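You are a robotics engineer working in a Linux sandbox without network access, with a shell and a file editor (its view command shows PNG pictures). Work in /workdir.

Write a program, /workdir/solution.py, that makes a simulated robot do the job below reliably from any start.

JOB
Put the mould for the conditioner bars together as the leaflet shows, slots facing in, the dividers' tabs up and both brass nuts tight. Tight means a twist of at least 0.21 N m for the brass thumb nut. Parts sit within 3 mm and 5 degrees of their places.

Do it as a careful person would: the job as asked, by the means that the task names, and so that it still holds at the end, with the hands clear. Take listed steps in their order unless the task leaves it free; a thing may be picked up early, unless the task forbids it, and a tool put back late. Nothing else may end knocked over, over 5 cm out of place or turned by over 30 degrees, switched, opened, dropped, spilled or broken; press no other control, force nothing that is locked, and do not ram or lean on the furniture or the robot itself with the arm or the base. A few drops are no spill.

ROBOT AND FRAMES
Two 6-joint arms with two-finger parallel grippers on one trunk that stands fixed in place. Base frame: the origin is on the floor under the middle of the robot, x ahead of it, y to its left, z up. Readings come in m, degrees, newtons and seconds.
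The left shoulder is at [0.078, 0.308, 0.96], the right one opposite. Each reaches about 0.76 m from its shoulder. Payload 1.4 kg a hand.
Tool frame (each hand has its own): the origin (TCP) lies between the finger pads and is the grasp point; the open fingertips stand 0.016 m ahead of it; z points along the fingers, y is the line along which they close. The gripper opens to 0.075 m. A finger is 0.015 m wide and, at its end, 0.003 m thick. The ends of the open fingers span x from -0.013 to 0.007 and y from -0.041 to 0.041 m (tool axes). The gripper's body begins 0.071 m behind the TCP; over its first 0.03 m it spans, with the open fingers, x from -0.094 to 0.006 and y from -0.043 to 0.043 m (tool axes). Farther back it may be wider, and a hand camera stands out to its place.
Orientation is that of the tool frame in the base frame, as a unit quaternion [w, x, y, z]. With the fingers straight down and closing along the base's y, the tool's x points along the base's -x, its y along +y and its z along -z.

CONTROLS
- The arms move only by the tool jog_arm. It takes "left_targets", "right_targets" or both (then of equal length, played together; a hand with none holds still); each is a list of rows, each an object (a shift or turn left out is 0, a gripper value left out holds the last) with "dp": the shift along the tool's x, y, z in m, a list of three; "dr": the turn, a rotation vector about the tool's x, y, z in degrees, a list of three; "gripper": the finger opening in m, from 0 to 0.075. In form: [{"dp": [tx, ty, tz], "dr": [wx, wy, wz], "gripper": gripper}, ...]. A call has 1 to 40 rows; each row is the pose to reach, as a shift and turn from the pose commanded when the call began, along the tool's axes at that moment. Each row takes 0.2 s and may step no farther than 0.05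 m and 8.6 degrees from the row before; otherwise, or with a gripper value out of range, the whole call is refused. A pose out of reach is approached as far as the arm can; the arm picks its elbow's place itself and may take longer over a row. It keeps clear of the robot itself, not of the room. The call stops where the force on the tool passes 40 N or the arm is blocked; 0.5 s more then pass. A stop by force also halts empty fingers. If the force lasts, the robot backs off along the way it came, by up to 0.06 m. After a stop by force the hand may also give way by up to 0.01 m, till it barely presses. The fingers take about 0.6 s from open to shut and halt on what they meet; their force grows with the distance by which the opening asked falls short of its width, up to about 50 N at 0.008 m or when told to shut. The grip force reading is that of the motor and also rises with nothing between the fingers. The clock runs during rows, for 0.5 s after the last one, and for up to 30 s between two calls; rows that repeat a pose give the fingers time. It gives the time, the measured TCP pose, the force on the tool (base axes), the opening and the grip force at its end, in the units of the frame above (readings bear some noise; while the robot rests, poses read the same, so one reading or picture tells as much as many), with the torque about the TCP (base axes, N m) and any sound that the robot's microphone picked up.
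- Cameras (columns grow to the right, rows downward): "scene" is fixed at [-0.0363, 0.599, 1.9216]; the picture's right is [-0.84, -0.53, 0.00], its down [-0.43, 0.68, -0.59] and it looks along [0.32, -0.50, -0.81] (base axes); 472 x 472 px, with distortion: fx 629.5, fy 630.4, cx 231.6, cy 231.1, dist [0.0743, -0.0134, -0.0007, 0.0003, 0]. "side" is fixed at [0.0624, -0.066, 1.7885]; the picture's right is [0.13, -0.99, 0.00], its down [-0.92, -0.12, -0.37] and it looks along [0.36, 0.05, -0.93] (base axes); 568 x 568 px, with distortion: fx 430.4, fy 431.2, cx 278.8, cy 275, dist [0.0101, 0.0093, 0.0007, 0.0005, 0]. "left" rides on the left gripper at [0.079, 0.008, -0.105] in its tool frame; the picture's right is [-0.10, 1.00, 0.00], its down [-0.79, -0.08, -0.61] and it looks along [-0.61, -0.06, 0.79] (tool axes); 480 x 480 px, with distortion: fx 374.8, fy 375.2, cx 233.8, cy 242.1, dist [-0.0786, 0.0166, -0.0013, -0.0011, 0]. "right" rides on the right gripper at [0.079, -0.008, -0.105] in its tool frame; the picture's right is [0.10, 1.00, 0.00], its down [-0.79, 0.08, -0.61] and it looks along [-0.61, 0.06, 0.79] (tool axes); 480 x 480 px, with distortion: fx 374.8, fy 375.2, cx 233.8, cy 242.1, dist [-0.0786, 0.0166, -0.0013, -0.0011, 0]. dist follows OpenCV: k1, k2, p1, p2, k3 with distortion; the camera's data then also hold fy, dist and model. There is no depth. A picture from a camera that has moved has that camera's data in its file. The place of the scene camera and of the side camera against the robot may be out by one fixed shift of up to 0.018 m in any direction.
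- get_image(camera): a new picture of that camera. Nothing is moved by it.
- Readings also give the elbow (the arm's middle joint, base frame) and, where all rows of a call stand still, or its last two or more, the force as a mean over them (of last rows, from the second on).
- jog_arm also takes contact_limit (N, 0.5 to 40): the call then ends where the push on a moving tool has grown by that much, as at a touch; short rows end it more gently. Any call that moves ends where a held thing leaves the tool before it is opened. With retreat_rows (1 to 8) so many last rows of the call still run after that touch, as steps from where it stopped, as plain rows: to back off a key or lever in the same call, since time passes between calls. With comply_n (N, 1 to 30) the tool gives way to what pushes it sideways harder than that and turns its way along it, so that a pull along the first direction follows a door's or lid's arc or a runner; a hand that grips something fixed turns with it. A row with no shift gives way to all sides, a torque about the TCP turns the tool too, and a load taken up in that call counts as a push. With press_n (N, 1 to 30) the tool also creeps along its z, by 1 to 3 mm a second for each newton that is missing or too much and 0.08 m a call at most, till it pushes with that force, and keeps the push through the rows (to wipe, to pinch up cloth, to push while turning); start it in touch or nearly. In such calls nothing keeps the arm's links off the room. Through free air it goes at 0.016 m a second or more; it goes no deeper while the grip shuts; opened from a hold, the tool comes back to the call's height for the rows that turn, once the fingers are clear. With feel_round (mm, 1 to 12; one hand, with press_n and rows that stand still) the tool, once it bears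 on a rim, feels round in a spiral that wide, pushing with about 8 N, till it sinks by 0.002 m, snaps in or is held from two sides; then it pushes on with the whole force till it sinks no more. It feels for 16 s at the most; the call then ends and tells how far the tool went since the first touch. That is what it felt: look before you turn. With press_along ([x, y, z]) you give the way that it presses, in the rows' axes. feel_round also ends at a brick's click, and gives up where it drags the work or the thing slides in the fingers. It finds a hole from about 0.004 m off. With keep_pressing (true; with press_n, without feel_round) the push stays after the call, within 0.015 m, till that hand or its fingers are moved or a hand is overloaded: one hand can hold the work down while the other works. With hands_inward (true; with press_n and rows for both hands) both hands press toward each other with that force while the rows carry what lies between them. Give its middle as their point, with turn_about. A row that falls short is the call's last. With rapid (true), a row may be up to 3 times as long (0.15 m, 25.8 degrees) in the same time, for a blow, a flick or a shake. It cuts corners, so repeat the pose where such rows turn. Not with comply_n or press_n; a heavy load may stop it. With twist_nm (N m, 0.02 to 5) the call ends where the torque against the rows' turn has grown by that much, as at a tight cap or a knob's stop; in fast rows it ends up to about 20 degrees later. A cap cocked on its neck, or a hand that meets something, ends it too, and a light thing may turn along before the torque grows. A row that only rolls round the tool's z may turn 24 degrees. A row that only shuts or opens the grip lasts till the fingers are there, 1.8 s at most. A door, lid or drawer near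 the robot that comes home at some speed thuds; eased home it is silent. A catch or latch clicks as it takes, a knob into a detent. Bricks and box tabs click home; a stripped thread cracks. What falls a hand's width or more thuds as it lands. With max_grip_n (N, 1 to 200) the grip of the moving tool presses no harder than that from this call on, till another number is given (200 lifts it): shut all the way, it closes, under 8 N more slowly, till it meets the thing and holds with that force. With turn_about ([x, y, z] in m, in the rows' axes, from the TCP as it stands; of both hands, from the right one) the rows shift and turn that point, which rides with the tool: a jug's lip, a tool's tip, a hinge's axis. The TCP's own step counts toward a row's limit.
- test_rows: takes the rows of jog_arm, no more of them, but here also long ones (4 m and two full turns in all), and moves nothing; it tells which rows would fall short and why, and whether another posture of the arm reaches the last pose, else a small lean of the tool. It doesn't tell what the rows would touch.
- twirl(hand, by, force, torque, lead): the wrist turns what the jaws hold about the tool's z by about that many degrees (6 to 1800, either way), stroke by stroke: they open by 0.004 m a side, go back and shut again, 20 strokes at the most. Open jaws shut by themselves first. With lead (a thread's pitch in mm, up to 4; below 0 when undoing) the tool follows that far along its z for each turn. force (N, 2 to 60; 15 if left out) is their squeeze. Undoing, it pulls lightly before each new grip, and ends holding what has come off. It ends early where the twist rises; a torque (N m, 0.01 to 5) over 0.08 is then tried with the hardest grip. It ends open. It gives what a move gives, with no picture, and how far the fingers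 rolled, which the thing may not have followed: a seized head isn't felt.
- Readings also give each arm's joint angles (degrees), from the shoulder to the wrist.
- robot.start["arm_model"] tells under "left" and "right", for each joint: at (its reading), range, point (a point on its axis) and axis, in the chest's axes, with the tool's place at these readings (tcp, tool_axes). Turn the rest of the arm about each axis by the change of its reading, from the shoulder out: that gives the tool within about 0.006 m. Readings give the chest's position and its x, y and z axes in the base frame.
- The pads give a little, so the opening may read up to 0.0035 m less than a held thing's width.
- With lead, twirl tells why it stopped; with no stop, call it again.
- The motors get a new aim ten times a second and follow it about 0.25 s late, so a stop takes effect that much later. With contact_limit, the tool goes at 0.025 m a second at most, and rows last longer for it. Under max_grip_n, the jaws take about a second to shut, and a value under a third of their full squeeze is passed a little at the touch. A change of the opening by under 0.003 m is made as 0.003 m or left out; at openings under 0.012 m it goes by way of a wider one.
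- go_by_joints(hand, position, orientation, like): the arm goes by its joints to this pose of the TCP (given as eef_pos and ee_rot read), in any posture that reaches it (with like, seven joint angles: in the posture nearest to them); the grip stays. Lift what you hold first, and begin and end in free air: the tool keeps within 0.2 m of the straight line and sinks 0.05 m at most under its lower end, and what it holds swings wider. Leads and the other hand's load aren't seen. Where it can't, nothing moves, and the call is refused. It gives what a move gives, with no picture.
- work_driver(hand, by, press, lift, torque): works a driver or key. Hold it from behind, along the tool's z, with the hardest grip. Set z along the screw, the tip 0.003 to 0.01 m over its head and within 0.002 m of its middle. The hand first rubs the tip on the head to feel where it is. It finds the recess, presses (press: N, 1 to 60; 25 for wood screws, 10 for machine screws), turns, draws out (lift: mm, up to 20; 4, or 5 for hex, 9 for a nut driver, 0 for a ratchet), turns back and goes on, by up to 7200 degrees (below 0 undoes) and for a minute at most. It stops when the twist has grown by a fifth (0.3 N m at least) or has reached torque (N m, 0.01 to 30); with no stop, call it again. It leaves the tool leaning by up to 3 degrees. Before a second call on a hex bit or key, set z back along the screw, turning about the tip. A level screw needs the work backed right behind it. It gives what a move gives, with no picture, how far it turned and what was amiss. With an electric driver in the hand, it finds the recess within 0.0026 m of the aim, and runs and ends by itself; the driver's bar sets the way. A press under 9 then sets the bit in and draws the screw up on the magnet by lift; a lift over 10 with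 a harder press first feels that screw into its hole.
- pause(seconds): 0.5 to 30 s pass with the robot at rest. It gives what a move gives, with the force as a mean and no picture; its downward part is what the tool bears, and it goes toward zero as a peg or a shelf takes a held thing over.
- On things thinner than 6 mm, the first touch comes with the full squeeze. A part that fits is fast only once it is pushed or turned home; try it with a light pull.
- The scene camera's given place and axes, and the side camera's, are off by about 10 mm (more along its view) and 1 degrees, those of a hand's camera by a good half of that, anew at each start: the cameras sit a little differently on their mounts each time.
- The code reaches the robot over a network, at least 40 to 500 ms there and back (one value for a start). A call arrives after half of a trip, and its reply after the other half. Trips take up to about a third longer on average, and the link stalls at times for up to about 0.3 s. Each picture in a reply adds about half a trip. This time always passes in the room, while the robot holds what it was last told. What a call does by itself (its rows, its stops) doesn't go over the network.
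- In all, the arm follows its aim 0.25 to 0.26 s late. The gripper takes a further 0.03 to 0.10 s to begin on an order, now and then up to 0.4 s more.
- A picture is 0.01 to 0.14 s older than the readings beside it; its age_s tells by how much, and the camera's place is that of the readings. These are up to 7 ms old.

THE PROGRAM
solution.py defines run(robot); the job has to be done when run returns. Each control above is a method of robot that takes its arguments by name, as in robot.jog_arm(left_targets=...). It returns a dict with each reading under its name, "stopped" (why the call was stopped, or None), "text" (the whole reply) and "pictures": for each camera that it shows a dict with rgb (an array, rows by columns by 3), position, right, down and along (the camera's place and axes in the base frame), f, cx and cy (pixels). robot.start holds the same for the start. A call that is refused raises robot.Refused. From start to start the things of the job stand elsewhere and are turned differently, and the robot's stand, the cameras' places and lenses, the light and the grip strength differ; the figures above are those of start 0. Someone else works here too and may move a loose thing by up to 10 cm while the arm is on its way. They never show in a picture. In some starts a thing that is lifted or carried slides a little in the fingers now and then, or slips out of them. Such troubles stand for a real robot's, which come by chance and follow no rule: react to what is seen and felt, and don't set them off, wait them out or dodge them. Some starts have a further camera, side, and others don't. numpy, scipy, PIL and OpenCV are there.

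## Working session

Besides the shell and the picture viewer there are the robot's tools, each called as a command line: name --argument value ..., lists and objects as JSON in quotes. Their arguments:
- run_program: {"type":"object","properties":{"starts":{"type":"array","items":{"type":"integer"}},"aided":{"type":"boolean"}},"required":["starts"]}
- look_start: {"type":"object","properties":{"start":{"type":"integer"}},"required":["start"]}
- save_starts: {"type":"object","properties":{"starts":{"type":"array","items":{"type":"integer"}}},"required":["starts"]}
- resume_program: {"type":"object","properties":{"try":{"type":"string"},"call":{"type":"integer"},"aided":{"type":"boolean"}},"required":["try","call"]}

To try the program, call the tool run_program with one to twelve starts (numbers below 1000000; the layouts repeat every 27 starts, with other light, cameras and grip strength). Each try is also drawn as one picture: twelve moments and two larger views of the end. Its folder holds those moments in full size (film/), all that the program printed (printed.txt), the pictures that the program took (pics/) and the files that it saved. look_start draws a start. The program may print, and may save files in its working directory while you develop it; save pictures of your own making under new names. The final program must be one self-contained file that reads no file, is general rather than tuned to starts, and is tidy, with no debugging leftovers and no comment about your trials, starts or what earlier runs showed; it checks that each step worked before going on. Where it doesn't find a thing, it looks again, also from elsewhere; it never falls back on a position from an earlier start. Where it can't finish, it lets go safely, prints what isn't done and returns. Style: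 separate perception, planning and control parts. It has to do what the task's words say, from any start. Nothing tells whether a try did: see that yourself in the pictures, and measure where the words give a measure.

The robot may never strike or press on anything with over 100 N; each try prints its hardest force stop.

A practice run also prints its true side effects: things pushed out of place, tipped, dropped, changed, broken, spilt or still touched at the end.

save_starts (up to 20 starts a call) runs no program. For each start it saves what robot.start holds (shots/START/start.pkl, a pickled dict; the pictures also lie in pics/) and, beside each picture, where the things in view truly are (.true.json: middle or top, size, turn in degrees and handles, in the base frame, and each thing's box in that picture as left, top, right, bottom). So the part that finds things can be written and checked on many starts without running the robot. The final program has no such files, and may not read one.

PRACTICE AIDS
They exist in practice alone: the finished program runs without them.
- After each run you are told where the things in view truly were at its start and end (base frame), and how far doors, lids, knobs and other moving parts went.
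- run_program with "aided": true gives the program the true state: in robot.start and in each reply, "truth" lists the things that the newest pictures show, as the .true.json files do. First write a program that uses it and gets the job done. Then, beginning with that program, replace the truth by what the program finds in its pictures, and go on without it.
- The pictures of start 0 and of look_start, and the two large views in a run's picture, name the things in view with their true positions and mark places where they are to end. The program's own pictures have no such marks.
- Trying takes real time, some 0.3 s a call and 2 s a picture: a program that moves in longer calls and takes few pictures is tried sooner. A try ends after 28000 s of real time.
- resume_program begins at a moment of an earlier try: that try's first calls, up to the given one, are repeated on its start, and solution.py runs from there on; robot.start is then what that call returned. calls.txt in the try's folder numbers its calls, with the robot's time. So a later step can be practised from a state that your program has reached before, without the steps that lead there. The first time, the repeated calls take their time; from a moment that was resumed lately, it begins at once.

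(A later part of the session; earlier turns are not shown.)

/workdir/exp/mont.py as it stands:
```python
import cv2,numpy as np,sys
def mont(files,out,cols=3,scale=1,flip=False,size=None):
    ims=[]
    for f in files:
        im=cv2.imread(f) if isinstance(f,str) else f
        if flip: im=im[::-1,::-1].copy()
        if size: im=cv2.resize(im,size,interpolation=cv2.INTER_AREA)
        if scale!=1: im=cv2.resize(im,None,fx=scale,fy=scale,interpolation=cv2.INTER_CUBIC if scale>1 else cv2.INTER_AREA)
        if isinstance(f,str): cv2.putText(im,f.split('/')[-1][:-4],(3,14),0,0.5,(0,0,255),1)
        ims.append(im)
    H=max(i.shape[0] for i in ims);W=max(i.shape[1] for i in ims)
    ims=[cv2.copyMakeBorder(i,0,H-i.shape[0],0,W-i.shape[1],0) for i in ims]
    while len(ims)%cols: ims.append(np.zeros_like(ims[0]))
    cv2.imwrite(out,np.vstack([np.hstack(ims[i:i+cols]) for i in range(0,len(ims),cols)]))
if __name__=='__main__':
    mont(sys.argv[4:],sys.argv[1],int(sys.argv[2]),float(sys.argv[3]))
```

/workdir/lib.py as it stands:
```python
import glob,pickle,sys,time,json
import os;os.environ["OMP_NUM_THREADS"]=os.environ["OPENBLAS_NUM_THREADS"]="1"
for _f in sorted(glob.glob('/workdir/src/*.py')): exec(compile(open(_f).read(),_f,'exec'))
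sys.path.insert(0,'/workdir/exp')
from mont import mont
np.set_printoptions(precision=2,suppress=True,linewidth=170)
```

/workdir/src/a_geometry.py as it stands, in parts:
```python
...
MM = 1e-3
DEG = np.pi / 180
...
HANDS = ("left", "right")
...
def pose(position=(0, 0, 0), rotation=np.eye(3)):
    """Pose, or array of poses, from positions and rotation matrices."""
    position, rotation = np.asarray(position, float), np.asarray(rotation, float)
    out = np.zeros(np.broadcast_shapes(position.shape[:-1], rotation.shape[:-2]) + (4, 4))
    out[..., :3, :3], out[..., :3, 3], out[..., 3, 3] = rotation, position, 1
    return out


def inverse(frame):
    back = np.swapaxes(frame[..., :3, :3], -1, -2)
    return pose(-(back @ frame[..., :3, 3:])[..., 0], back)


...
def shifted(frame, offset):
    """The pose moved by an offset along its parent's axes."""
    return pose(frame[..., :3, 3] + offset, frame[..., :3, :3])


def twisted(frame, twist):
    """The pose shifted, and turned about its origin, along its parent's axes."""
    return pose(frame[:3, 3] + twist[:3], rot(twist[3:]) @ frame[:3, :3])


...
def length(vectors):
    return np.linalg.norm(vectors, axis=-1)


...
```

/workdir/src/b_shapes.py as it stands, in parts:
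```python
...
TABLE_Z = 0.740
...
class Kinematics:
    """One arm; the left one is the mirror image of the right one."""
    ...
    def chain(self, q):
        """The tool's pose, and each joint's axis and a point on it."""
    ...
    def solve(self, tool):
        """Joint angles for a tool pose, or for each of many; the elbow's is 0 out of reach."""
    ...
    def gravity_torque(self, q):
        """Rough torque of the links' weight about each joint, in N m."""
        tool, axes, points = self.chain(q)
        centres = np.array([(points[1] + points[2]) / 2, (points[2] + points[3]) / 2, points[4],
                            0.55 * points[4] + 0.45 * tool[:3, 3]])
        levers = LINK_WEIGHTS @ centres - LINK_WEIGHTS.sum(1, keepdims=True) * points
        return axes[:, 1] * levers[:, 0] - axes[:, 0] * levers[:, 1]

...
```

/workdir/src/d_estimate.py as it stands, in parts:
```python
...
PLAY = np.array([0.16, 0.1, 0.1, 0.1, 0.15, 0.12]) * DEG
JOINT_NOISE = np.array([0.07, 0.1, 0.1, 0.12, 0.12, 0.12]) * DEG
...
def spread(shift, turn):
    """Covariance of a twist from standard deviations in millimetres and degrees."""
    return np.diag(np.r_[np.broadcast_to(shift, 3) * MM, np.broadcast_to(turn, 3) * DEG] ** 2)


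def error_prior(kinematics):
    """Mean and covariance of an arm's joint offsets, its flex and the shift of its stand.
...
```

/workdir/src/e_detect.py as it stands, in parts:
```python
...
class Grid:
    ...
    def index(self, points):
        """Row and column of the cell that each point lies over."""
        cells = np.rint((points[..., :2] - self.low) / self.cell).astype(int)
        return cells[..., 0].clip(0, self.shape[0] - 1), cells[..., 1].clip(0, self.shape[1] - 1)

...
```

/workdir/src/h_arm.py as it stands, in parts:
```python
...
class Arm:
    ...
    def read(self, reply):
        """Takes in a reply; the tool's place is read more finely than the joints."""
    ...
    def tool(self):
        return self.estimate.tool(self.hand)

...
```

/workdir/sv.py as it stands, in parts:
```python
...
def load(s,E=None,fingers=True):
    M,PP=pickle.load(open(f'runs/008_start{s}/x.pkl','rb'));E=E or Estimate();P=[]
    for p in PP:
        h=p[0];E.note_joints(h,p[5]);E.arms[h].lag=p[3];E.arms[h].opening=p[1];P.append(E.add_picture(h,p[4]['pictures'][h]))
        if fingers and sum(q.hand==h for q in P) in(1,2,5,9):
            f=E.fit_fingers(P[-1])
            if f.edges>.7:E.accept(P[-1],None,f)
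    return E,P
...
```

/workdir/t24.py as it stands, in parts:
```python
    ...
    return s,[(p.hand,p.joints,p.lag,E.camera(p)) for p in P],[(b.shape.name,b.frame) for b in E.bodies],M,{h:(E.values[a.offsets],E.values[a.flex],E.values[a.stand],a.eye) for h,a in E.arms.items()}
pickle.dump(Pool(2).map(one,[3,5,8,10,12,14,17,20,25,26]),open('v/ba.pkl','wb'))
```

```bash
cd /workdir && cat src/c_picture.py
```

```text
# ======================================================================================
# Perception: pictures and materials
# ======================================================================================

def blur(image, sigma):
    return cv2.GaussianBlur(image, (0, 0), sigma)


def sample(image, pixels, outside=0.0):
    """Bilinear values of an image at pixel positions (... x 2) of any shape."""
    flat = pixels.reshape(-1, 2).astype(np.float32)
    grid = np.resize(flat, (len(flat) // 1024 + 1, 1024, 2))
    values = cv2.remap(image, grid, None, cv2.INTER_LINEAR, borderValue=(outside,) * 4)
    return values.reshape((-1,) + image.shape[2:])[:len(flat)].reshape(
        pixels.shape[:-1] + image.shape[2:])


def above(value, threshold, softness):
    """A soft step from 0 to 1."""
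    return np.clip(0.5 + (value - threshold) / (2 * softness), 0, 1)


def chroma(rgb):
    """The logarithms of red over green and of blue over green."""
    logs = np.log(rgb + 4)
    return logs[..., 0] - logs[..., 1], logs[..., 2] - logs[..., 1]


def white_samples(rgb):
    """The chroma of some of the bright, nearly grey pixels."""
    small = cv2.resize(rgb, (60, 60), interpolation=cv2.INTER_AREA).astype(np.float32)
    red, blue = chroma(small)
    grey = ((small[..., 1] > 0.65 * np.percentile(small[..., 0], 92))
            & (abs(red - 0.04) < 0.12) & (abs(blue + 0.08) < 0.2))
    return np.c_[red[grey], blue[grey]]


class Picture:
    """A hand camera's picture, with the state of the arm that took it."""

    def __init__(self, shot, hand, joints, lag, opening, slot, white):
        self.rgb = shot["rgb"].astype(np.float32)
        self.focal = np.array([shot["f"], shot.get("fy", shot["f"])])
        self.centre = np.array([shot["cx"], shot["cy"]])
        self.distortion = np.array(shot.get("dist", np.zeros(5)), float)
        self.size = np.array(self.rgb.shape[1::-1])
        self.hand, self.joints, self.lag, self.opening = hand, joints, lag, opening
        self.slot = slot
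        self.materials, shade = self._classify(white)
        # For fitting: glancing light makes brown wood and brass look like the boards, and
        # the granite's border is sharpest in its shade.
        self.tones = dict(self.materials, **{
            name: np.minimum(self.materials[name] + 0.4 * self.materials["board"], 1)
            for name in ("brown", "brass")})
        self.borders = dict(self.tones, granite=shade)

    def _classify(self, white):
        """For each material, how much each pixel looks like it, and how dark it is (0 to 1)."""
        soft = blur(self.rgb, 1.0)
        red, blue = chroma(soft)
        red, blue = red - float(white[0]), blue - float(white[1])
        light = soft.mean(2) / np.percentile(soft[..., 0], 92)
        wood = red + 0.3 * blue - 0.12 * (light - 0.5)
        warm = above(-blue, 0.2, 0.06) * above(red, 0.13, 0.04)
        grey = above(-abs(blur(red, 1.5)), -0.12, 0.04) * above(-abs(blur(blue, 1.5)), -0.2, 0.06)
        speckle = blur(np.sqrt(cv2.cornerMinEigenVal(light, 7).clip(0)), 2.5)
        shade = cv2.morphologyEx(light, cv2.MORPH_OPEN, np.ones((5, 5)))
        rosy = above(red + blue, 0.2, 0.08)
        golden = above(-red - 0.36 * blue, 0.0, 0.04)
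        glare = above(soft[..., 0], 245, 6)
        green = above(-red - 0.1 * blue, 0.02, 0.08) * above(-blue, 0.2, 0.08) * (1 - glare)
        materials = {
            "pink": rosy * above(red, 0.22, 0.06),
            "green": green,
            "brass": golden * above(red + glare, 0.08, 0.04) * above(-blue, 0.55 - 0.1 * glare, 0.1),
            "brown": warm * above(wood, 0.165, 0.04) * above(red, 0.24, 0.04) * (1 - rosy),
            "board": warm * above(-wood, -0.19, 0.04) * (1 - golden) * above(light, 0.3, 0.05),
            "dark": (above(-light, -0.44, 0.08) * above(red, -0.14, 0.04) * (1 - green)
                     * above(0.9 * (0.32 - light).clip(0) - red, -0.11, 0.04)),
            "granite": grey * above(-shade, -0.62, 0.12) * above(speckle, 0.009, 0.003),
        }
        return materials, above(-light, -0.65, 0.25)

    def project(self, points):
        """Pixels of points given in the camera's frame; far outside for those out of sight."""
        plane = points[..., :2] / np.maximum(points[..., 2:], 1e-6)
        plane = np.clip(plane, -1.5, 1.5)
        return self._distort(plane) * self.focal + self.centre

    def pixels_per_metre(self, points):
        """The Jacobian of the projection at each point."""
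        pixels = self.project(points)
        return np.stack([(self.project(points + 1e-5 * axis) - pixels) / 1e-5
                         for axis in (X, Y, Z)], -1)

    def rays(self, pixels):
        """Unit directions, in the camera's frame, of pixels."""
        wanted = (pixels - self.centre) / self.focal
        plane = wanted
        for _ in range(5):
            plane = plane + wanted - self._distort(plane)
        return unit(np.concatenate([plane, np.ones_like(plane[..., :1])], -1))

    def _distort(self, plane):
        k1, k2, p1, p2, _ = self.distortion
        x, y = plane[..., 0], plane[..., 1]
        r2 = x * x + y * y
        gain = 1 + k1 * r2 + k2 * r2 * r2
        return np.stack([x * gain + 2 * p1 * x * y + p2 * (r2 + 2 * x * x),
                         y * gain + p1 * (r2 + 2 * y * y) + 2 * p2 * x * y], -1)

    def shows(self, pixels, margin=6):
        return ((pixels > margin) & (pixels < self.size - 1 - margin)).all(-1)


def silhouette(picture, placed, margin=0):
    """Mask of the pixels that shapes, with their poses in the camera's frame, cover."""
    mask = np.zeros(picture.size[::-1], np.uint8)
    for shape, frame in placed:
        for solid in shape.solids:
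            corners = carry(frame, solid.corners)
            if corners[:, 2].min() > -0.05 and corners[:, 2].max() > 0.01:
                pixels = np.rint(picture.project(corners)).astype(np.int32)
                cv2.fillConvexPoly(mask, cv2.convexHull(pixels), 1)
    return cv2.dilate(mask, np.ones((2 * margin + 1,) * 2, np.uint8)) > 0


def cast(placed, rays):
    """For rays from the origin, the range to the first solid and that solid's material.

    placed lists shapes with their poses in the frame of the rays.
    """
    ranges = np.full(len(rays), np.inf)
    materials = np.full(len(rays), "", dtype="U8")
    for shape, frame in placed:
        eye = -frame[:3, 3] @ frame[:3, :3]
        local = rays @ frame[:3, :3]
        for solid in shape.solids:
            reach = length(solid.centre - eye) ** 2 - solid.radius ** 2
            near = np.flatnonzero(local @ (solid.centre - eye) > (np.sqrt(reach) if reach > 0 else -1))
            if not len(near):
                continue
            slope = local[near] @ solid.planes[:, :3].T + 1e-12
            crossing = -(solid.planes[:, :3] @ eye + solid.planes[:, 3]) / slope
            enter = np.where(slope < 0, crossing, -np.inf).max(1)
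            leave = np.where(slope > 0, crossing, np.inf).min(1)
            hit = (enter < leave) & (enter > 0) & (enter < ranges[near])
            ranges[near[hit]], materials[near[hit]] = enter[hit], solid.material
    return ranges, materials


# ======================================================================================
# Perception: fitting a shape to a picture
# ======================================================================================

@dataclass
class Outline:
    """The visible edge points of a shape in a picture."""
    pixels: np.ndarray
    normals: np.ndarray
    motion: np.ndarray      # pixels per unit of the shape's twist, in the camera's axes
    inward: np.ndarray      # +1 or -1 where only that side is of the shape's material, else 0


@dataclass
class Fit:
    frame: np.ndarray           # the shape's pose in the camera's frame
    information: np.ndarray     # inverse covariance that the picture adds to that pose
    count: int                  # edge points in sight
    edges: float                # share of them that lie on an edge of the picture
    contrast: float             # how well the outline parts the shape's colour from others
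    surprise: float             # distance from the prior, in standard deviations
    colour: float = 0.0         # share of the visible faces that have the shape's colour


def convincing(fit):
    """Whether a fit shows that the part is there."""
    return (fit is not None and fit.count >= 25 and fit.edges > 0.42 and fit.colour > 0.4
            and fit.surprise < 5.5)


def merit(fit):
    """How well a fit explains its picture, from about -0.5 to 1."""
    return (fit.edges + fit.colour + fit.contrast - 1.0) / 2 - 0.004 * fit.surprise ** 2


def most_telling(design, count):
    """Picks rows of a design matrix so that no direction is left to a few of them."""
    if len(design) <= count:
        return np.arange(len(design))
    scaled = design * np.repeat([3 * MM, 2 * DEG], 3)
    leverage = (scaled @ np.linalg.inv(scaled.T @ scaled / len(scaled) + np.eye(6)) * scaled).sum(1)
    chances = leverage + 0.1 * leverage.mean()
    for _ in range(3):
        chances = np.minimum(chances * count / chances.sum(), 1)
    return np.flatnonzero(np.diff(np.floor(np.cumsum(chances)), prepend=0))


def trace(picture, shape, frame, others, most=240):
    """The outline of a shape at a pose in the camera's frame, with others in the way."""
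    turn = frame[:3, :3]
    points = carry(frame, shape.points)
    facing = [-(unit(points) * (normals @ turn.T)).sum(1)
              for normals in (shape.normals_a, shape.normals_b)]
    bend = (shape.normals_a * shape.normals_b).sum(1)
    rounded = (bend > 0.9) & (bend < 0.9999)
    chosen = np.where(rounded, facing[0] * facing[1] < 0, np.maximum(*facing) > 0.06)
    chosen = np.flatnonzero(chosen & picture.shows(picture.project(points)))
    points = points[chosen]
    pixels = picture.project(points)
    per_metre = picture.pixels_per_metre(points)
    along = np.einsum("nij,nj->ni", per_metre, shape.tangents[chosen] @ turn.T)
    normals = unit(along[:, ::-1] * (1, -1))
    motion = np.concatenate([per_metre, np.cross((points - frame[:3, 3])[:, None], per_metre)], -1)
    design = np.einsum("ni,nij->nj", normals, motion)
    foreshortening = length(along) * points[:, 2] / picture.focal[0]
    keep = np.flatnonzero(foreshortening > (np.arange(len(points)) * 0.618034) % 1 * 0.8 + 0.1)
    keep = keep[most_telling(design[keep], 3 * most)]
    placed = others + [(shape, frame)]
    keep = keep[cast(placed, unit(points[keep]))[0] > length(points[keep]) - 0.8 * MM]
    keep = keep[most_telling(design[keep], most)]
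    beside = pixels[keep] + np.array([2.5, -2.5])[:, None, None] * normals[keep]
    rays = picture.rays(beside).reshape(-1, 3)
    own = (cast(placed, rays)[1] == shape.material).reshape(2, -1)
    covered = (cast(others, rays)[0].reshape(2, -1) < length(points[keep]) - 4 * MM).any(0)
    keep, own = keep[~covered], own[:, ~covered]
    return Outline(pixels[keep], normals[keep], motion[keep], own[0] * 1.0 - own[1])


def search(score, spread, rounds, count=700):
    """Maximises a score of whitened parameters, with a unit normal prior, by shrinking clouds.

    score takes the candidates and the present cloud's root covariance.
    """
    mean, root = np.zeros(len(spread)), spread
    for _ in range(rounds):
        cloud = mean + RANDOM.standard_normal((count, len(mean))) @ root.T
        cloud[0] = mean
        order = np.argsort((cloud ** 2).sum(1) / 2 - score(cloud, root))
        elite = cloud[order[:count // 25]]
        mean = cloud[order[0]]
        scatter = (elite - mean).T @ (elite - mean) / len(elite)
        root = np.linalg.cholesky(0.8 * scatter + 0.12 * root @ root.T)
    return mean


def align_by_colour(picture, material, outline, root, offset):
    """A coarse twist that lays the outline on the border of the material's colour."""
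    border = np.flatnonzero(outline.inward)
    border = border[np.linspace(0, len(border) - 1, min(len(border), 90)).astype(int)]
    motion = outline.motion[border] @ root
    inward = outline.normals[border] * outline.inward[border, None]
    pixels = outline.pixels[border] - motion @ offset
    layers = {width: blur(picture.tones[material], width) for width in (1, 2, 4, 8)}

    def score(cloud, cloud_root):
        stray = np.sqrt(((motion @ cloud_root) ** 2).sum((1, 2)).mean())
        width = max(w for w in layers if w <= max(stray / 3, 1))
        moved = pixels + np.einsum("nij,cj->cni", motion, cloud)
        step = (sample(layers[width], moved + (width + 1) * inward)
                - sample(layers[width], moved - (width + 1) * inward))
        return 120 * step.mean(1)

    return search(score, 1.4 * np.eye(6), 9)


def edge_profiles(picture, material, outline, reach):
    """Across each edge point, in half pixels: the picture's gradient, and the colour's step."""
    offsets = np.arange(-2 * reach - 4, 2 * reach + 5) / 2
    tangents = outline.normals[:, ::-1] * (1, -1)
    grid = (outline.pixels[:, None, None] + offsets[:, None, None] * outline.normals[:, None, None]
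            + np.arange(-3, 3.1, 1.5)[:, None] * tangents[:, None, None])
    grid = np.clip(grid, 0, picture.size - 1)
    colours = sample(picture.rgb, grid).mean(2)
    change = colours[:, 6:-2] - colours[:, 2:-6] + colours[:, 5:-3] - colours[:, 3:-5]
    grey = change.mean(2)
    gradient = np.sqrt(grey ** 2 + 0.5 * ((change - grey[..., None]) ** 2).sum(2)) / 1.5
    share = sample(picture.borders[material], grid).mean(2)
    return gradient, (share[:, 8:] - share[:, :-8]) * outline.inward[:, None]


def align_by_edges(picture, material, outline, root, offset):
    """A twist, good to about a pixel, that lays the outline on the picture's edges."""
    motion = np.einsum("ni,nij->nj", outline.normals, outline.motion) @ root
    stray = np.sqrt((motion ** 2).sum(1)).max()
    reach = int(np.clip(3 * stray, 4, 16))
    gradient, step = edge_profiles(picture, material, outline, reach)
    response = gradient / (gradient + 14) + 0.6 * step
    response = np.pad(response - response.mean(1, keepdims=True), ((0, 0), (1, 1)))
    rows = np.arange(len(motion))

    def score(cloud, _):
        columns = np.rint(2 * ((cloud - offset) @ motion.T + reach)).astype(int) + 1
        return min(1.0, 120 / len(rows)) * response[
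            rows, np.clip(columns, 0, response.shape[1] - 1)].sum(1)

    narrow = np.linalg.inv(np.eye(6) / 2 + motion.T @ motion / len(rows) / (reach / 2.5) ** 2)
    return search(lambda cloud, r: score(cloud + offset, r) - cloud @ offset,
                  np.linalg.cholesky(narrow), 7) + offset


def nearest_edges(picture, material, outline):
    """For each edge point, the offset of the picture's edge near it and that edge's weight."""
    reach = 3
    gradient, step = edge_profiles(picture, material, outline, reach)
    offsets = np.arange(-2 * reach, 2 * reach + 1) / 2
    inner = gradient[:, 1:-1]
    peaks = (inner >= gradient[:, :-2]) & (inner > gradient[:, 2:])
    merit = peaks * np.sqrt(inner) * np.exp(-offsets[1:-1] ** 2 / 6) * (1 + step[:, 1:-1].clip(0))
    best = merit.argmax(1) + 1
    before, peak, after = (gradient[np.arange(len(best)), best + k] for k in (-1, 0, 1))
    fraction = np.clip((before - after) / np.minimum(2 * (before + after - 2 * peak), -1e-6), -1, 1)
    return offsets[best] + fraction / 2, (merit.max(1) > 0) * above(peak, 11, 7)


def colour_share(picture, shape, frame, others):
    """The share of a shape's visible area that has its material's colour."""
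    mask = silhouette(picture, [(shape, frame)]).astype(np.uint8)
    pixels = np.argwhere(cv2.erode(mask, np.ones((3, 3), np.uint8)))[:, ::-1]
    pixels = pixels[RANDOM.permutation(len(pixels))[:400]]
    rays = picture.rays(pixels)
    ranges, materials = cast([(shape, frame)], rays)
    seen = pixels[(materials == shape.material) & (cast(others, rays)[0] > ranges)]
    return picture.tones[shape.material][seen[:, 1], seen[:, 0]].mean() if len(seen) else 0.0


def fit_outline(picture, material, tracer, frame, covariance):
    """Fits a pose, given its prior in the camera's frame and what traces the outline at a pose.

    Gives None if little of the outline shows.
    """
    root = np.linalg.cholesky(covariance)
    offset = np.zeros(6)
    outline = tracer(frame)
    for _ in range(2):
        if (np.count_nonzero(outline.inward) < 10
                or ((outline.motion @ root) ** 2).sum((1, 2)).mean() < 4 ** 2):
            break
        before, offset = offset, align_by_colour(picture, material, outline, root, offset)
        jump = length(outline.motion @ root @ (offset - before)).mean()
        outline = tracer(twisted(frame, root @ offset))
        if jump < 8:
            break
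    if len(outline.pixels) < 12:
        return None
    offset = align_by_edges(picture, material, outline, root, offset)
    for _ in range(2):
        outline = tracer(twisted(frame, root @ offset))
        if len(outline.pixels) < 12:
            return None
        motion = np.einsum("ni,nij->nj", outline.normals, outline.motion)
        misses, strengths = nearest_edges(picture, material, outline)
        design, wanted = motion @ root, misses + motion @ root @ offset
        for scale in (1.5, 1.0, 0.7, 0.7, 0.7):
            errors = wanted - design @ offset
            weights = strengths / (1 + (errors / scale) ** 2) ** 2
            weights *= min(1.0, 50 / max(weights.sum(), 1)) / 0.6 ** 2
            offset = np.linalg.solve(np.eye(6) + design.T * weights @ design,
                                     design.T * weights @ wanted)
    step = edge_profiles(picture, material, outline, 0)[1][:, 0]
    return Fit(twisted(frame, root @ offset), motion.T * weights @ motion, len(errors),
               edges=(strengths * (abs(errors) < 1.0)).mean(),
               contrast=step.sum() / max(np.count_nonzero(outline.inward), 1),
               surprise=length(offset))


def fit_shape(picture, shape, frame, covariance, others, attempts=1):
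    """The best of some fits; the search is random, and ends once it repeats its best answer."""
    fits = []
    for _ in range(attempts):
        fit = fit_outline(picture, shape.material, lambda at: trace(picture, shape, at, others),
                          frame, covariance)
        if fit is None:
            break
        fit.colour = colour_share(picture, shape, fit.frame, others)
        fits = sorted(fits + [fit], key=merit, reverse=True)
        if len(fits) > 1 and fits[0].edges > 0.6:
            gap = twist_between(fits[0].frame, fits[1].frame)
            if gap @ fits[0].information @ gap < 20:
                break
    return fits[0] if fits else None


def trace_fingers(picture, tool):
    """The silhouette of both fingers, for the tool's pose in the camera's frame."""
    points, tangents, inward = [], [], []
    for s in (-1, 1):
        corners = (FINGER_OUTLINE * MM + picture.opening / 2 * Y) * (1, s, 1)
        for start, end, count in zip(corners, corners[1:], (30, 5, 3, 16, 20)):
            points += [start + (end - start) * t for t in np.linspace(0, 1, count + 4)[2:-2]]
            tangents += [end - start] * count
            inward += [s] * count
    points = carry(tool, np.array(points))
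    pixels, per_metre = picture.project(points), picture.pixels_per_metre(points)
    along = np.einsum("nij,nj->ni", per_metre, np.array(tangents) @ tool[:3, :3].T)
    lever = points - tool[:3, 3]
    motion = np.concatenate([per_metre, np.cross(lever[:, None], per_metre)], -1)
    keep = picture.shows(pixels)
    return Outline(pixels[keep], unit(along[:, ::-1] * (1, -1))[keep], motion[keep],
                   -np.array(inward, float)[keep])
```

```bash
cd /workdir && cat src/e_detect.py; cat ck.py sv.py
```

```text
# ======================================================================================
# Perception: finding parts anywhere on the table
# ======================================================================================

class Grid:
    """A raster over the table; rows run along x and columns along y."""

    def __init__(self, cell, low=(0.18, -0.80), high=(0.88, 0.66)):
        self.cell, self.low = cell, np.array(low)
        self.shape = tuple(np.ceil((np.array(high) - low) / cell).astype(int))
        self.points = np.stack(np.indices(self.shape), -1) * cell + self.low

    def index(self, points):
        """Row and column of the cell that each point lies over."""
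        cells = np.rint((points[..., :2] - self.low) / self.cell).astype(int)
        return cells[..., 0].clip(0, self.shape[0] - 1), cells[..., 1].clip(0, self.shape[1] - 1)

    def fill(self, image, corners, value):
        """Paints the convex outline of points into a raster."""
        cells = np.rint((corners[:, 1::-1] - self.low[::-1]) / self.cell * 16).astype(np.int32)
        cv2.fillConvexPoly(image, cv2.convexHull(cells), value, cv2.LINE_8, 4)


MAP = Grid(2.5 * MM)
FLIP_X, FLIP_Z = turns(0, np.pi), turns(2, np.pi)
UPRIGHT, ON_BACK, ON_FACE = np.eye(3), turns(0, np.pi / 2), turns(0, -np.pi / 2)

# The ways in which each shape can rest on a level surface, in groups that look alike from afar.
RESTS = {
    BASE: [[UPRIGHT]],
    SIDE: [[UPRIGHT, FLIP_Z], [ON_BACK, FLIP_Z @ ON_BACK, ON_FACE, FLIP_Z @ ON_FACE]],
    WALL: [[UPRIGHT], [ON_BACK, FLIP_Z @ ON_BACK]],
    DIVIDER: [[UPRIGHT], [ON_BACK], [FLIP_Z @ ON_BACK]],
    BAR: [[UPRIGHT, FLIP_X, ON_BACK, ON_FACE]],
    NUT: [[UPRIGHT, FLIP_X] + [turns(2, yaw * DEG) @ turns(1, tilt * DEG)
                               for tilt in (53, 90) for yaw in range(0, 360, 30)]],
}


def resting(shape, rotation, centre, level):
    """The pose of a shape, turned so, with its middle over a point and its foot on a level."""
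    return pose(np.r_[centre[:2] - (rotation @ shape.centre)[:2],
                      level - (shape.corners @ rotation[2]).min()], rotation)


def plan_view(picture, camera, layers, z):
    """A picture's layers as they fall on a level plane over the table."""
    coarse = MAP.points[::4, ::4]
    points = carry(inverse(camera), np.dstack([coarse, np.full(coarse.shape[:2], z)]))
    pixels = picture.project(points).astype(np.float32)
    pixels = cv2.warpAffine(pixels, np.diag([4.0, 4.0, 1])[:2], MAP.shape[::-1],
                            borderValue=(-1e4, -1e4))
    return cv2.remap(layers, pixels, None, cv2.INTER_LINEAR)


class Evidence:
    """For each spot over the table, the share of pictures that show a material there.

    Parts that are known already explain their own colour, and hide what lies behind them.
    """

    def __init__(self, estimate, pictures, material, likely=1.0):
        self.views, self.levels, self.likely = [], {}, likely
        for picture in pictures:
            colour = picture.materials[material]
            known = estimate.scenery(picture)[3:]
            explained = silhouette(picture, [k for k in known if k[0].material == material], 2)
            clear = ~silhouette(picture, estimate.gripper(picture), 6) & ~explained
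            clear &= ~silhouette(picture, known) | (colour > 0.5)
            self.views.append((picture, estimate.camera(picture),
                               np.dstack([colour * clear, clear]).astype(np.float32)))

    def sums(self, z):
        return sum(plan_view(*view, z) for view in self.views)

    def at(self, z):
        key = round(z / (4 * MM))
        if key not in self.levels:
            sums = self.sums(key * 4 * MM)
            self.levels[key] = self.likely * sums[..., 0] / (sums[..., 1] + 0.3)
        return self.levels[key]


def footprint_kernel(shape, rotation, height):
    """Weights that favour a shape's section at a height over its foot, and not its surround."""
    half = int((shape.radius + 16 * MM) / MAP.cell)
    fine = (np.stack(np.indices((4 * half + 2,) * 2), -1) - 2 * half - 0.5) * MAP.cell / 2
    points = carry(inverse(resting(shape, rotation, np.zeros(2), 0)),
                   np.dstack([fine, np.full(fine.shape[:2], height)]))
    inside = np.minimum.reduce([solid.depth(points) for solid in shape.solids
                                if solid.material == shape.material]) < 0.5 * MM
    if shape is BASE:
        inside &= shape.depth(points + 3 * MM * Z) > 0
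    inside = cv2.resize(inside.astype(np.float32), (2 * half + 1,) * 2, interpolation=cv2.INTER_AREA)
    grown = [cv2.dilate(inside, np.ones((k, k), np.uint8)) > 0.1 for k in (3, 9)]
    surround = grown[1] & ~grown[0]
    return (inside / inside.sum() - 0.6 * surround / surround.sum()).astype(np.float32)


def candidates(evidence, shape, rotation, level, count):
    """The best matches of a resting shape as (score, middle, yaw)."""
    tall = np.ptp(shape.corners @ rotation[2])
    heights = ([(SLAB_TOP - 1) * MM] if shape is BASE else [0.7 * tall] if tall < 0.025
               else [0.028, 0.016, 0.042])
    layers = [evidence.at(level + height) for height in heights]
    rows, columns = np.nonzero(np.min(layers, 0) > 0.25)
    if not len(rows):
        return []
    kernel = footprint_kernel(shape, rotation, heights[0])
    half = len(kernel) // 2
    window = np.s_[max(rows.min() - half, 0):rows.max() + half,
                   max(columns.min() - half, 0):columns.max() + half]
    layer = np.mean(layers, 0)[window]
    yaws = [0] if shape is NUT else np.arange(0, 180, 3 if shape.radius > 0.1 else 6)
    spins = [cv2.getRotationMatrix2D((half, half), float(yaw), 1) for yaw in yaws]
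    scores = [cv2.filter2D(layer, -1, cv2.warpAffine(kernel, spin, kernel.shape),
                           borderType=cv2.BORDER_CONSTANT) for spin in spins]
    best, found = np.max(scores, 0), []
    for _ in range(count):
        row, column = np.unravel_index(best.argmax(), best.shape)
        found.append((best[row, column], MAP.points[window][row, column],
                      yaws[np.argmax([s[row, column] for s in scores])] * DEG))
        cv2.circle(best, (int(column), int(row)), 9, -1.0, -1)
    return found


class Finder:
    """Finds parts in sets of pictures and enters them in the estimate."""

    def __init__(self, estimate):
        self.estimate = estimate
        self.boards = np.zeros(MAP.shape, bool)
        self.likely = np.ones(MAP.shape, np.float32)

    def map_boards(self, pictures):
        """Notes where the wooden boards lie; parts are looked for on and around them."""
        sums = Evidence(self.estimate, pictures, "board").sums(BOARD_Z)
        wood = (sums[..., 0] > 0.5 * sums[..., 1]) & (sums[..., 1] > 0.5)
        wood = cv2.morphologyEx(wood.astype(np.uint8), cv2.MORPH_OPEN, np.ones((7, 7), np.uint8))
        count, labels = cv2.connectedComponents(cv2.dilate(wood, np.ones((13, 13), np.uint8)))
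        boards = np.zeros(MAP.shape, np.uint8)
        for label in range(1, count):
            points = MAP.points[(labels == label) & (wood > 0)].astype(np.float32)
            if len(points) * MAP.cell ** 2 > 0.012:
                MAP.fill(boards, cv2.boxPoints(cv2.minAreaRect(points)), 1)
        self.boards = boards > 0
        if boards.any():
            MAP.fill(boards, MAP.points[self.boards], 1)
            distance = cv2.distanceTransform(1 - boards, cv2.DIST_L2, 3) * MAP.cell
            self.likely = above(-distance, -0.17, 0.05).astype(np.float32)

    def support(self, shape, rotation, centre):
        """The level that a shape's middle rests over, and whether it may straddle an edge."""
        points = carry(resting(shape, rotation, centre, 0), shape.skin)
        share = self.boards[MAP.index(points)].mean()
        return TABLE_Z + (BOARD_Z - TABLE_Z) * above(share, 0.45, 0.25), 0.01 < share < 0.99

    def best_views(self, body, pictures, count):
        """The pictures that show the most of a part."""
        def size(picture):
            frame = self.estimate.relative(picture, body)[0]
            points = carry(frame, body.shape.skin[::len(body.shape.skin) // 60])
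            points = points[picture.shows(picture.project(points))]
            clear = cast(self.estimate.scenery(picture, body), unit(points))[0] > length(points)
            return (1 / length(points[clear])).sum()

        sizes = np.array([size(picture) for picture in pictures])
        return [pictures[k] for k in np.argsort(-sizes)[:count] if sizes[k] > 0.2 * sizes.max()]

    def confirm(self, body, pictures):
        """Takes a part's convincing fits into the estimate; gives the mean merit of all fits."""
        merits, weights = [0.0], [5.0]
        for picture in pictures:
            fit = self.estimate.fit(picture, body, attempts=2 if body.shape.radius > 0.1 else 1)
            if convincing(fit):
                self.estimate.accept(picture, body, fit)
            if fit:
                merits.append(max(merit(fit), 0))
                weights.append(np.sqrt(fit.count) * 4)
        return np.average(merits, weights=weights)

    def best_pose(self, body, guesses, pictures):
        """Tries (pose, covariance) guesses for a part; gives the best one's merit and its guess."""
        saved = self.estimate.snapshot()
        merits = np.zeros(len(guesses))
        alive = range(len(guesses))
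        for views, survivors in ((1, 6), (4, 1))[len(guesses) <= 6:]:
            self.estimate.assume(body, None, *guesses[alive[0]])
            chosen = self.best_views(body, pictures, views)
            for k in alive:
                self.estimate.assume(body, None, *guesses[k])
                merits[k] = self.confirm(body, chosen) - 0.01 * (k > 0)
                self.estimate.restore(saved)
            alive = sorted(alive, key=lambda k: -merits[k])[:survivors]
        return merits[alive[0]], guesses[alive[0]]

    def guesses(self, shape, rotations, centre, yaw):
        """Poses, with their covariances, for a shape that rests about there."""
        out = []
        for rotation in rotations:
            rotation = turns(2, yaw) @ rotation
            level, straddles = self.support(shape, rotation, centre)
            if shape is BASE:
                level, covariance = TABLE_Z, spread((25, 25, 0.3), (0.05, 0.05, 4))
            elif shape is NUT:
                lying = abs(rotation[2, 2]) < 0.9
                lean = 9 if straddles else 4 if lying else 2
                covariance = spread((4, 4, 3 if straddles else 1.5), (lean, lean, 14))
            else:
                lean = 8 if shape is BAR else 4
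                covariance = spread((4, 4, 3), (lean, lean, 4)) if straddles else spread((4, 4, 1), (1, 1, 4))
                covariance[:3, :3] += np.outer(rotation[:, 0], rotation[:, 0]) * (0.1 * shape.radius) ** 2
            out.append((resting(shape, rotation, centre, level), covariance))
        return out

    def find(self, shape, pictures, wanted=1, least=0.33):
        """Enters instances of a shape that the estimate doesn't hold yet, and gives them."""
        found = []
        level = TABLE_Z if shape is BASE else BOARD_Z - 2 * MM
        for bar, groups in ((0.5, RESTS[shape][:1]), (least, RESTS[shape])):
            while len(found) < wanted:
                evidence = Evidence(self.estimate, pictures, shape.material, self.likely)
                options = [(rotations, centre, yaw) for rotations in groups
                           for score, centre, yaw in candidates(evidence, shape, rotations[0], level, 4)
                           if score > 0.1]
                body = self.best_option(shape, options, pictures, bar)
                if body is None:
                    break
                found.append(body)
        return found

    def best_option(self, shape, options, pictures, least):
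        """Enters the best of some (rotations, middle, yaw) at which a shape may rest."""
        body = self.estimate.add_body(shape, pose(), spread(1, 1))
        best_merit, best = least, None
        for rotations, centre, yaw in options:
            body.in_holder = shape is DIVIDER and rotations[0] is UPRIGHT
            quality, guess = self.best_pose(body, self.guesses(shape, rotations, centre, yaw), pictures)
            if quality > best_merit:
                best_merit, best = quality, (guess, body.in_holder)
            if best_merit > 0.5:
                break
        if best is None:
            self.estimate.forget(body)
            return None
        self.estimate.assume(body, None, *best[0])
        body.in_holder = best[1]
        self.confirm(body, self.best_views(body, pictures, 5))
        return body

    def refine(self, body, pictures):
        """Takes in a part's clearest fits first, since each narrows the search for the next."""
        waiting = list(pictures)
        for least in (0.8, 0.72, 0.6):
            for picture in list(waiting):
                fit = self.estimate.fit(picture, body, attempts=5)
                if convincing(fit) and fit.edges > least:
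                    self.estimate.accept(picture, body, fit)
                    waiting.remove(picture)
        return [picture for picture in pictures if picture not in waiting]

    def find_base(self, pictures):
        """Finds the base in its clearest picture; the other pictures then set both arms right."""
        def area(picture):
            return Evidence(self.estimate, [picture], BASE.material).sums(BOARD_Z)[..., 0].sum()

        def score(picture):
            evidence = Evidence(self.estimate, [picture], BASE.material)
            return max([0] + [match[0] for match in candidates(evidence, BASE, UPRIGHT, TABLE_Z, 1)])

        for first in sorted(sorted(pictures, key=area)[-10:], key=score, reverse=True)[:5]:
            saved = self.estimate.snapshot()
            for base in self.find(BASE, [first], least=0.42):
                views = self.best_views(base, [p for p in pictures if p is not first], 14)
                used = self.refine(base, views)
                if all(sum(p.hand == hand for p in used) > sum(p.hand == hand for p in views) / 2
                       for hand in HANDS):
                    return base
                self.estimate.restore(saved)
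                self.estimate.forget(base)
        return None
from lib import *
exec(open('/workdir/exp/harness.py').read())
class R: 
    n=0;truth=None
_ROBOT[0]=R();_LOG[0]=sys.stdout
SH={s.name:s for s in (BASE,SIDE,WALL,DIVIDER,BAR,NUT,HOLDER,PALM)}
def ov(run,n,scale=1.5,draw=True):
    shot,placed=_U(open(f'/workdir/runs/{run}/ov/{n:03d}.pkl','rb')).load()
    pic=Picture(shot,'left',None,None,0,None,np.median(np.vstack([white_samples(shot['rgb']),[(.04,-.1)]]),0));placed=[(FINGERS[i] if s=='finger' else SH[s],f) for s,i,f in placed]
    im=(255*(pic.rgb[...,::-1]/255)**.75).astype('u1');im=cv2.resize(im,None,fx=scale,fy=scale,interpolation=cv2.INTER_CUBIC)
    for i,(s,f) in enumerate(placed):
        if length(f[:3,3])>.45 or not draw: continue
        for u in trace(pic,s,f,placed[:i]+placed[i+1:],most=400).pixels: cv2.circle(im,tuple(np.rint(((u+.5)*scale-.5)*16).astype(int)),11,(0,255,0),-1,cv2.LINE_AA,4)
    cv2.putText(im,str(n),(5,20),0,.7,(0,255,255),2)
    return im,pic,placed
def ovs(run,ns,cols=3,scale=1.,file='/workdir/v/a.png',draw=True):
    ims=[ov(run,n,scale,draw)[0] for n in ns];ims+=[0*ims[0]]*(-len(ims)%cols)
    cv2.imwrite(file,np.vstack([np.hstack(ims[i:i+cols]) for i in range(0,len(ims),cols)]))
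if __name__=='__main__':
    ns=list(map(int,sys.argv[2:]));ovs(sys.argv[1],ns,min(len(ns),2 if len(ns) in(2,4) else 3),{1:2,2:1.4,4:1.2}.get(len(ns),1))
from dev import *
SS=[3,5,8,10,12,13,14,17,18,20,25,26]
def truths(s):
    return [t for t in json.load(open(f'shots/{s}/pics/000_scene.true.json'))['things'] if t['name'] in NAMES]
def load(s,E=None,fingers=True):
    M,PP=pickle.load(open(f'runs/008_start{s}/x.pkl','rb'));E=E or Estimate();P=[]
    for p in PP:
        h=p[0];E.note_joints(h,p[5]);E.arms[h].lag=p[3];E.arms[h].opening=p[1];P.append(E.add_picture(h,p[4]['pictures'][h]))
        if fingers and sum(q.hand==h for q in P) in(1,2,5,9):
            f=E.fit_fingers(P[-1])
            if f.edges>.7:E.accept(P[-1],None,f)
    return E,P
def report(E,T,full=False):
    used=set();bad=0;out=[]
    for b in E.bodies:
        F=E.where(b);c=carry(F,b.shape.centre[None])[0];ts=[t for t in T if NAMES[t['name']] is b.shape]
        if not ts: continue
        t=min(ts,key=lambda t:length(c-t['centre']));used.add(id(t));d=(c-t['centre'])/MM;tilt=np.arccos(F[2,2])/DEG
        dy=wrap(heading(F)-heading(truth_pose(t)[1]),np.pi)/DEG*(b.shape is not NUT);out.append(d)
        if full or b.shape is BASE or length(d-out[0])>7 or abs(tilt-t['tilt'])>8 or abs(dy)>4 or getattr(b,'merit',1)<.45: print('  %-9s m%.2f'%(b.shape.name,getattr(b,'merit',0)),d.round(1),'yaw %.1f'%dy,'tilt %.0f/%d'%(tilt,t['tilt']))
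    m=[(t['name'],t['centre'],t['tilt']) for t in T if id(t) not in used]
    if m:print('  missing',m)
    return np.array(out)
```

```bash
cd /workdir && cat > t25.py <<'EOF'
from lib import *
from scipy.optimize import least_squares
from multiprocessing import Pool
D=pickle.load(open('v/ba.pkl','rb'))
K={h:Kinematics(h) for h in HANDS}
def jac(k,q):
    t,a,p=k.chain(q);return np.swapaxes(np.concatenate([np.cross(a,t[...,None,:3,3]-p),a],-1),-1,-2)
def tw(F,x): return pose(F[...,:3,3]+x[...,:3],Rotation.from_rotvec(x[...,3:]).as_matrix()@F[...,:3,:3])
def one(a):
    (s,P,B,M,A),model=a
    R=np.array([p[1] for p in P]);lag=np.array([p[2] for p in P]);hs=np.array([HANDS.index(p[0]) for p in P])
    tau=np.array([K[p[0]].gravity_torque(p[1]) for p in P]);B0=np.array([b[1] for b in B])
    I=np.array([m[0] for m in M]);Jb=np.array([m[1] for m in M]);F=np.array([m[2] for m in M])
    W=np.array([np.linalg.cholesky(np.linalg.inv(np.linalg.inv(m[3]+1e-3*np.eye(6))+spread(.15,.1))).T for m in M])
    mean,cov=error_prior(K['left']);pri=[error_prior(K[h]) for h in HANDS];L=[np.linalg.cholesky(c+1e-14*np.eye(15)) for m,c in pri]
    def f(x):
        cams=np.zeros((len(P),4,4));noise=x[42:42+6*len(P)].reshape(-1,6);bx=x[42+6*len(P):].reshape(-1,6)
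        for k,h in enumerate(HANDS):
            v=pri[k][0]+L[k]@x[21*k:21*k+15];eye=twisted(A[h][3],x[21*k+15:21*k+21]*np.r_[[1*MM]*3,[.3*DEG]*3]);m=hs==k
            q=R[m]+v[:6]+v[6:12]*tau[m]+PLAY*lag[m]+noise[m]*JOINT_NOISE;S=np.r_[v[12:],0,0,0]
            if model=='A': T=shifted(K[h].tool(q),v[12:])
            if model=='B': T=K[h].tool(q+np.linalg.solve(jac(K[h],R[m]),S))
            if model=='C':
                q1=q
                for _ in range(8): q1=q+np.linalg.solve(jac(K[h],q1),S)
                T=K[h].tool(q1)
            if model=='D': T=K[h].tool(q-R[m]+K[h].solve(shifted(K[h].tool(R[m]),v[12:])))
            cams[m]=T@eye
        Bs=tw(B0,bx*np.r_[[10*MM]*3,[3*DEG]*3]);pred=inverse(cams[I])@Bs[Jb]
        e=np.c_[pred[:,:3,3]-F[:,:3,3],Rotation.from_matrix(pred[:,:3,:3]@np.swapaxes(F[:,:3,:3],1,2)).as_rotvec()]
        e=np.einsum('nij,nj->ni',W,e);n=length(e);e=e*np.sqrt(9*np.log1p(n**2/9)/n**2)[:,None]
        b=Bs[0];return np.r_[e.ravel(),x,(b[2,3]-TABLE_Z)/(.3*MM),b[2,:2]/(.05*DEG)]
    x0=np.zeros(42+6*len(P)+6*len(B))
    for k,h in enumerate(HANDS): x0[21*k:21*k+15]=np.linalg.lstsq(L[k],np.r_[A[h][0],A[h][1],A[h][2]]-pri[k][0],rcond=1e-5)[0]
    r=least_squares(f,x0,max_nfev=12);x=r.x
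    out='%d %s cost %.0f noise %.0f n %d'%(s,model,2*r.cost,(x[42:42+6*len(P)]**2).sum(),len(M))
    for k in (0,1):
        v=pri[k][0]+L[k]@x[21*k:21*k+15];out+=' | %s %s'%((v[:6]/DEG).round(1),(v[12:]/MM).round(0))
    return out
for o in Pool(2).map(one,[(d,m) for d in D if d[0] in (5,8,10,17) for m in 'ABCD']):print(o)
EOF
time python t25.py
```

```text
multiprocessing.pool.RemoteTraceback: 
"""
Traceback (most recent call last):
  File "/workdir/t25.py", line 14, in one
    W=np.array([np.linalg.cholesky(np.linalg.inv(np.linalg.inv(m[3]+1e-3*np.eye(6))+spread(.15,.1))).T for m in M])
                ~~~~~~~~~~~~~~~~~~^^^^^^^^^^^^^^^^^^^^^^^^^^^^^^^^^^^^^^^^^^^^^^^^^^^^^^^^^^^^^^^^^^
numpy.linalg.LinAlgError: Matrix is not positive definite
"""

The above exception was the direct cause of the following exception:

Traceback (most recent call last):
  File "/workdir/t25.py", line 40, in <module>
    for o in Pool(2).map(one,[(d,m) for d in D if d[0] in (5,8,10,17) for m in 'ABCD']):print(o)
             ~~~~~~~~~~~^^^^^^^^^^^^^^^^^^^^^^^^^^^^^^^^^^^^^^^^^^^^^^^^^^^^^^^^^^^^^^^
numpy.linalg.LinAlgError: Matrix is not positive definite

real	0m18.663s
user	0m27.137s
sys	0m0.122s
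```

```bash
cd /workdir && python - <<'EOF'
s=open('t25.py').read()
s=s.replace("W=np.array([np.linalg.cholesky(np.linalg.inv(np.linalg.inv(m[3]+1e-3*np.eye(6))+spread(.15,.1))).T for m in M])","W=np.array([np.linalg.cholesky(np.linalg.inv(np.linalg.inv((m[3]+m[3].T)/2+np.linalg.inv(spread(20,20)))+spread(.15,.1))).T for m in M])")
open('t25.py','w').write(s)
EOF
time python t25.py
```

```text
5 A cost 360 noise 121 n 78 | [ 0.1 -0.9 -0.1  2.1  0.5 -3. ] [ 8. -1. -2.] | [-0.  -0.6 -3.2 13.  -2.4 -2. ] [ 41.  -7. -21.]
5 B cost 354 noise 127 n 78 | [ 0.7 -0.6 -0.   1.9  0.6 -3. ] [7. 3. 0.] | [-0.4 -0.3  0.7  9.1 -2.1 -2. ] [38. -4. -0.]
5 C cost 964 noise 137 n 78 | [ 0.5 -0.8 -0.4  2.5  0.5 -3. ] [ 9.  2. -3.] | [ 0.1 -2.5 -1.3 12.9 -2.4 -1.9] [ 45.  -6. -26.]
5 D cost 1351 noise 90 n 78 | [-0.  -0.6 -0.1  2.1  0.5 -3. ] [ 8. -2. -0.] | [ 0.4 -1.9 -0.6 11.8 -1.7 -2. ] [ 51.  -8. -15.]
8 A cost 315 noise 111 n 79 | [ 0.9 -0.6 -0.3  4.2  2.3 -2.1] [16. -2. -2.] | [ 0.5 -0.4  1.  -2.5  1.4 -1. ] [-5.  1.  9.]
8 B cost 328 noise 115 n 79 | [ 0.6 -0.5  0.3  3.4  2.3 -2.1] [14. -4.  2.] | [ 0.7 -0.4  1.  -2.5  1.4 -1. ] [-5. -1.  9.]
8 C cost 323 noise 104 n 79 | [ 1.2 -1.1 -1.6  5.7  2.2 -2.2] [ 20.   0. -10.] | [ 0.1 -0.4  1.  -2.5  1.3 -1. ] [-5.  4.  9.]
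8 D cost 325 noise 115 n 79 | [ 0.7 -0.8 -0.3  4.2  2.3 -2.1] [16. -3. -2.] | [ 0.6 -0.4  1.  -2.5  1.4 -1. ] [-5. -0.  9.]
10 A cost 344 noise 125 n 106 | [-0.4 -0.5  0.3 -0.2 -1.1 -2. ] [0. 0. 3.] | [-0.2 -0.2  0.2 -5.2 -0.2 -0. ] [-20.  -0.   7.]
10 B cost 352 noise 125 n 106 | [-0.5 -0.4  0.3 -0.3 -1.1 -2. ] [ 0. -1.  4.] | [-0.  -0.1  1.  -5.9 -0.2 -0. ] [-18.  -2.  11.]
10 C cost 346 noise 125 n 106 | [-0.5 -0.5  0.3 -0.2 -1.1 -2. ] [ 0. -0.  3.] | [-0.1 -0.4 -0.4 -4.4 -0.2 -0. ] [-19.  -1.   2.]
10 D cost 353 noise 122 n 106 | [-0.5 -0.4  0.3 -0.2 -1.1 -2. ] [ 0. -1.  4.] | [-0.  -0.4  0.3 -5.  -0.2 -0. ] [-18.  -2.   6.]
17 A cost 250 noise 84 n 80 | [ 0.2 -1.   0.8  0.  -0.2  0.6] [4. 2. 5.] | [-0.1 -0.2  0.9 -2.3 -1.4 -0.3] [-5. -4.  9.]
17 B cost 251 noise 85 n 80 | [ 0.1 -1.   0.9 -0.  -0.2  0.6] [4. 2. 5.] | [-0.  -0.2  0.9 -2.4 -1.4 -0.3] [-5. -4.  9.]
17 C cost 250 noise 85 n 80 | [ 0.2 -1.   0.7  0.1 -0.2  0.6] [4. 2. 4.] | [-0.1 -0.2  0.9 -2.3 -1.4 -0.3] [-5. -3.  9.]
17 D cost 251 noise 85 n 80 | [ 0.1 -1.   0.8  0.1 -0.2  0.6] [4. 2. 5.] | [-0.1 -0.2  1.  -2.4 -1.4 -0.3] [-5. -4.  9.]
real	0m33.069s
user	0m56.571s
sys	0m0.148s
```

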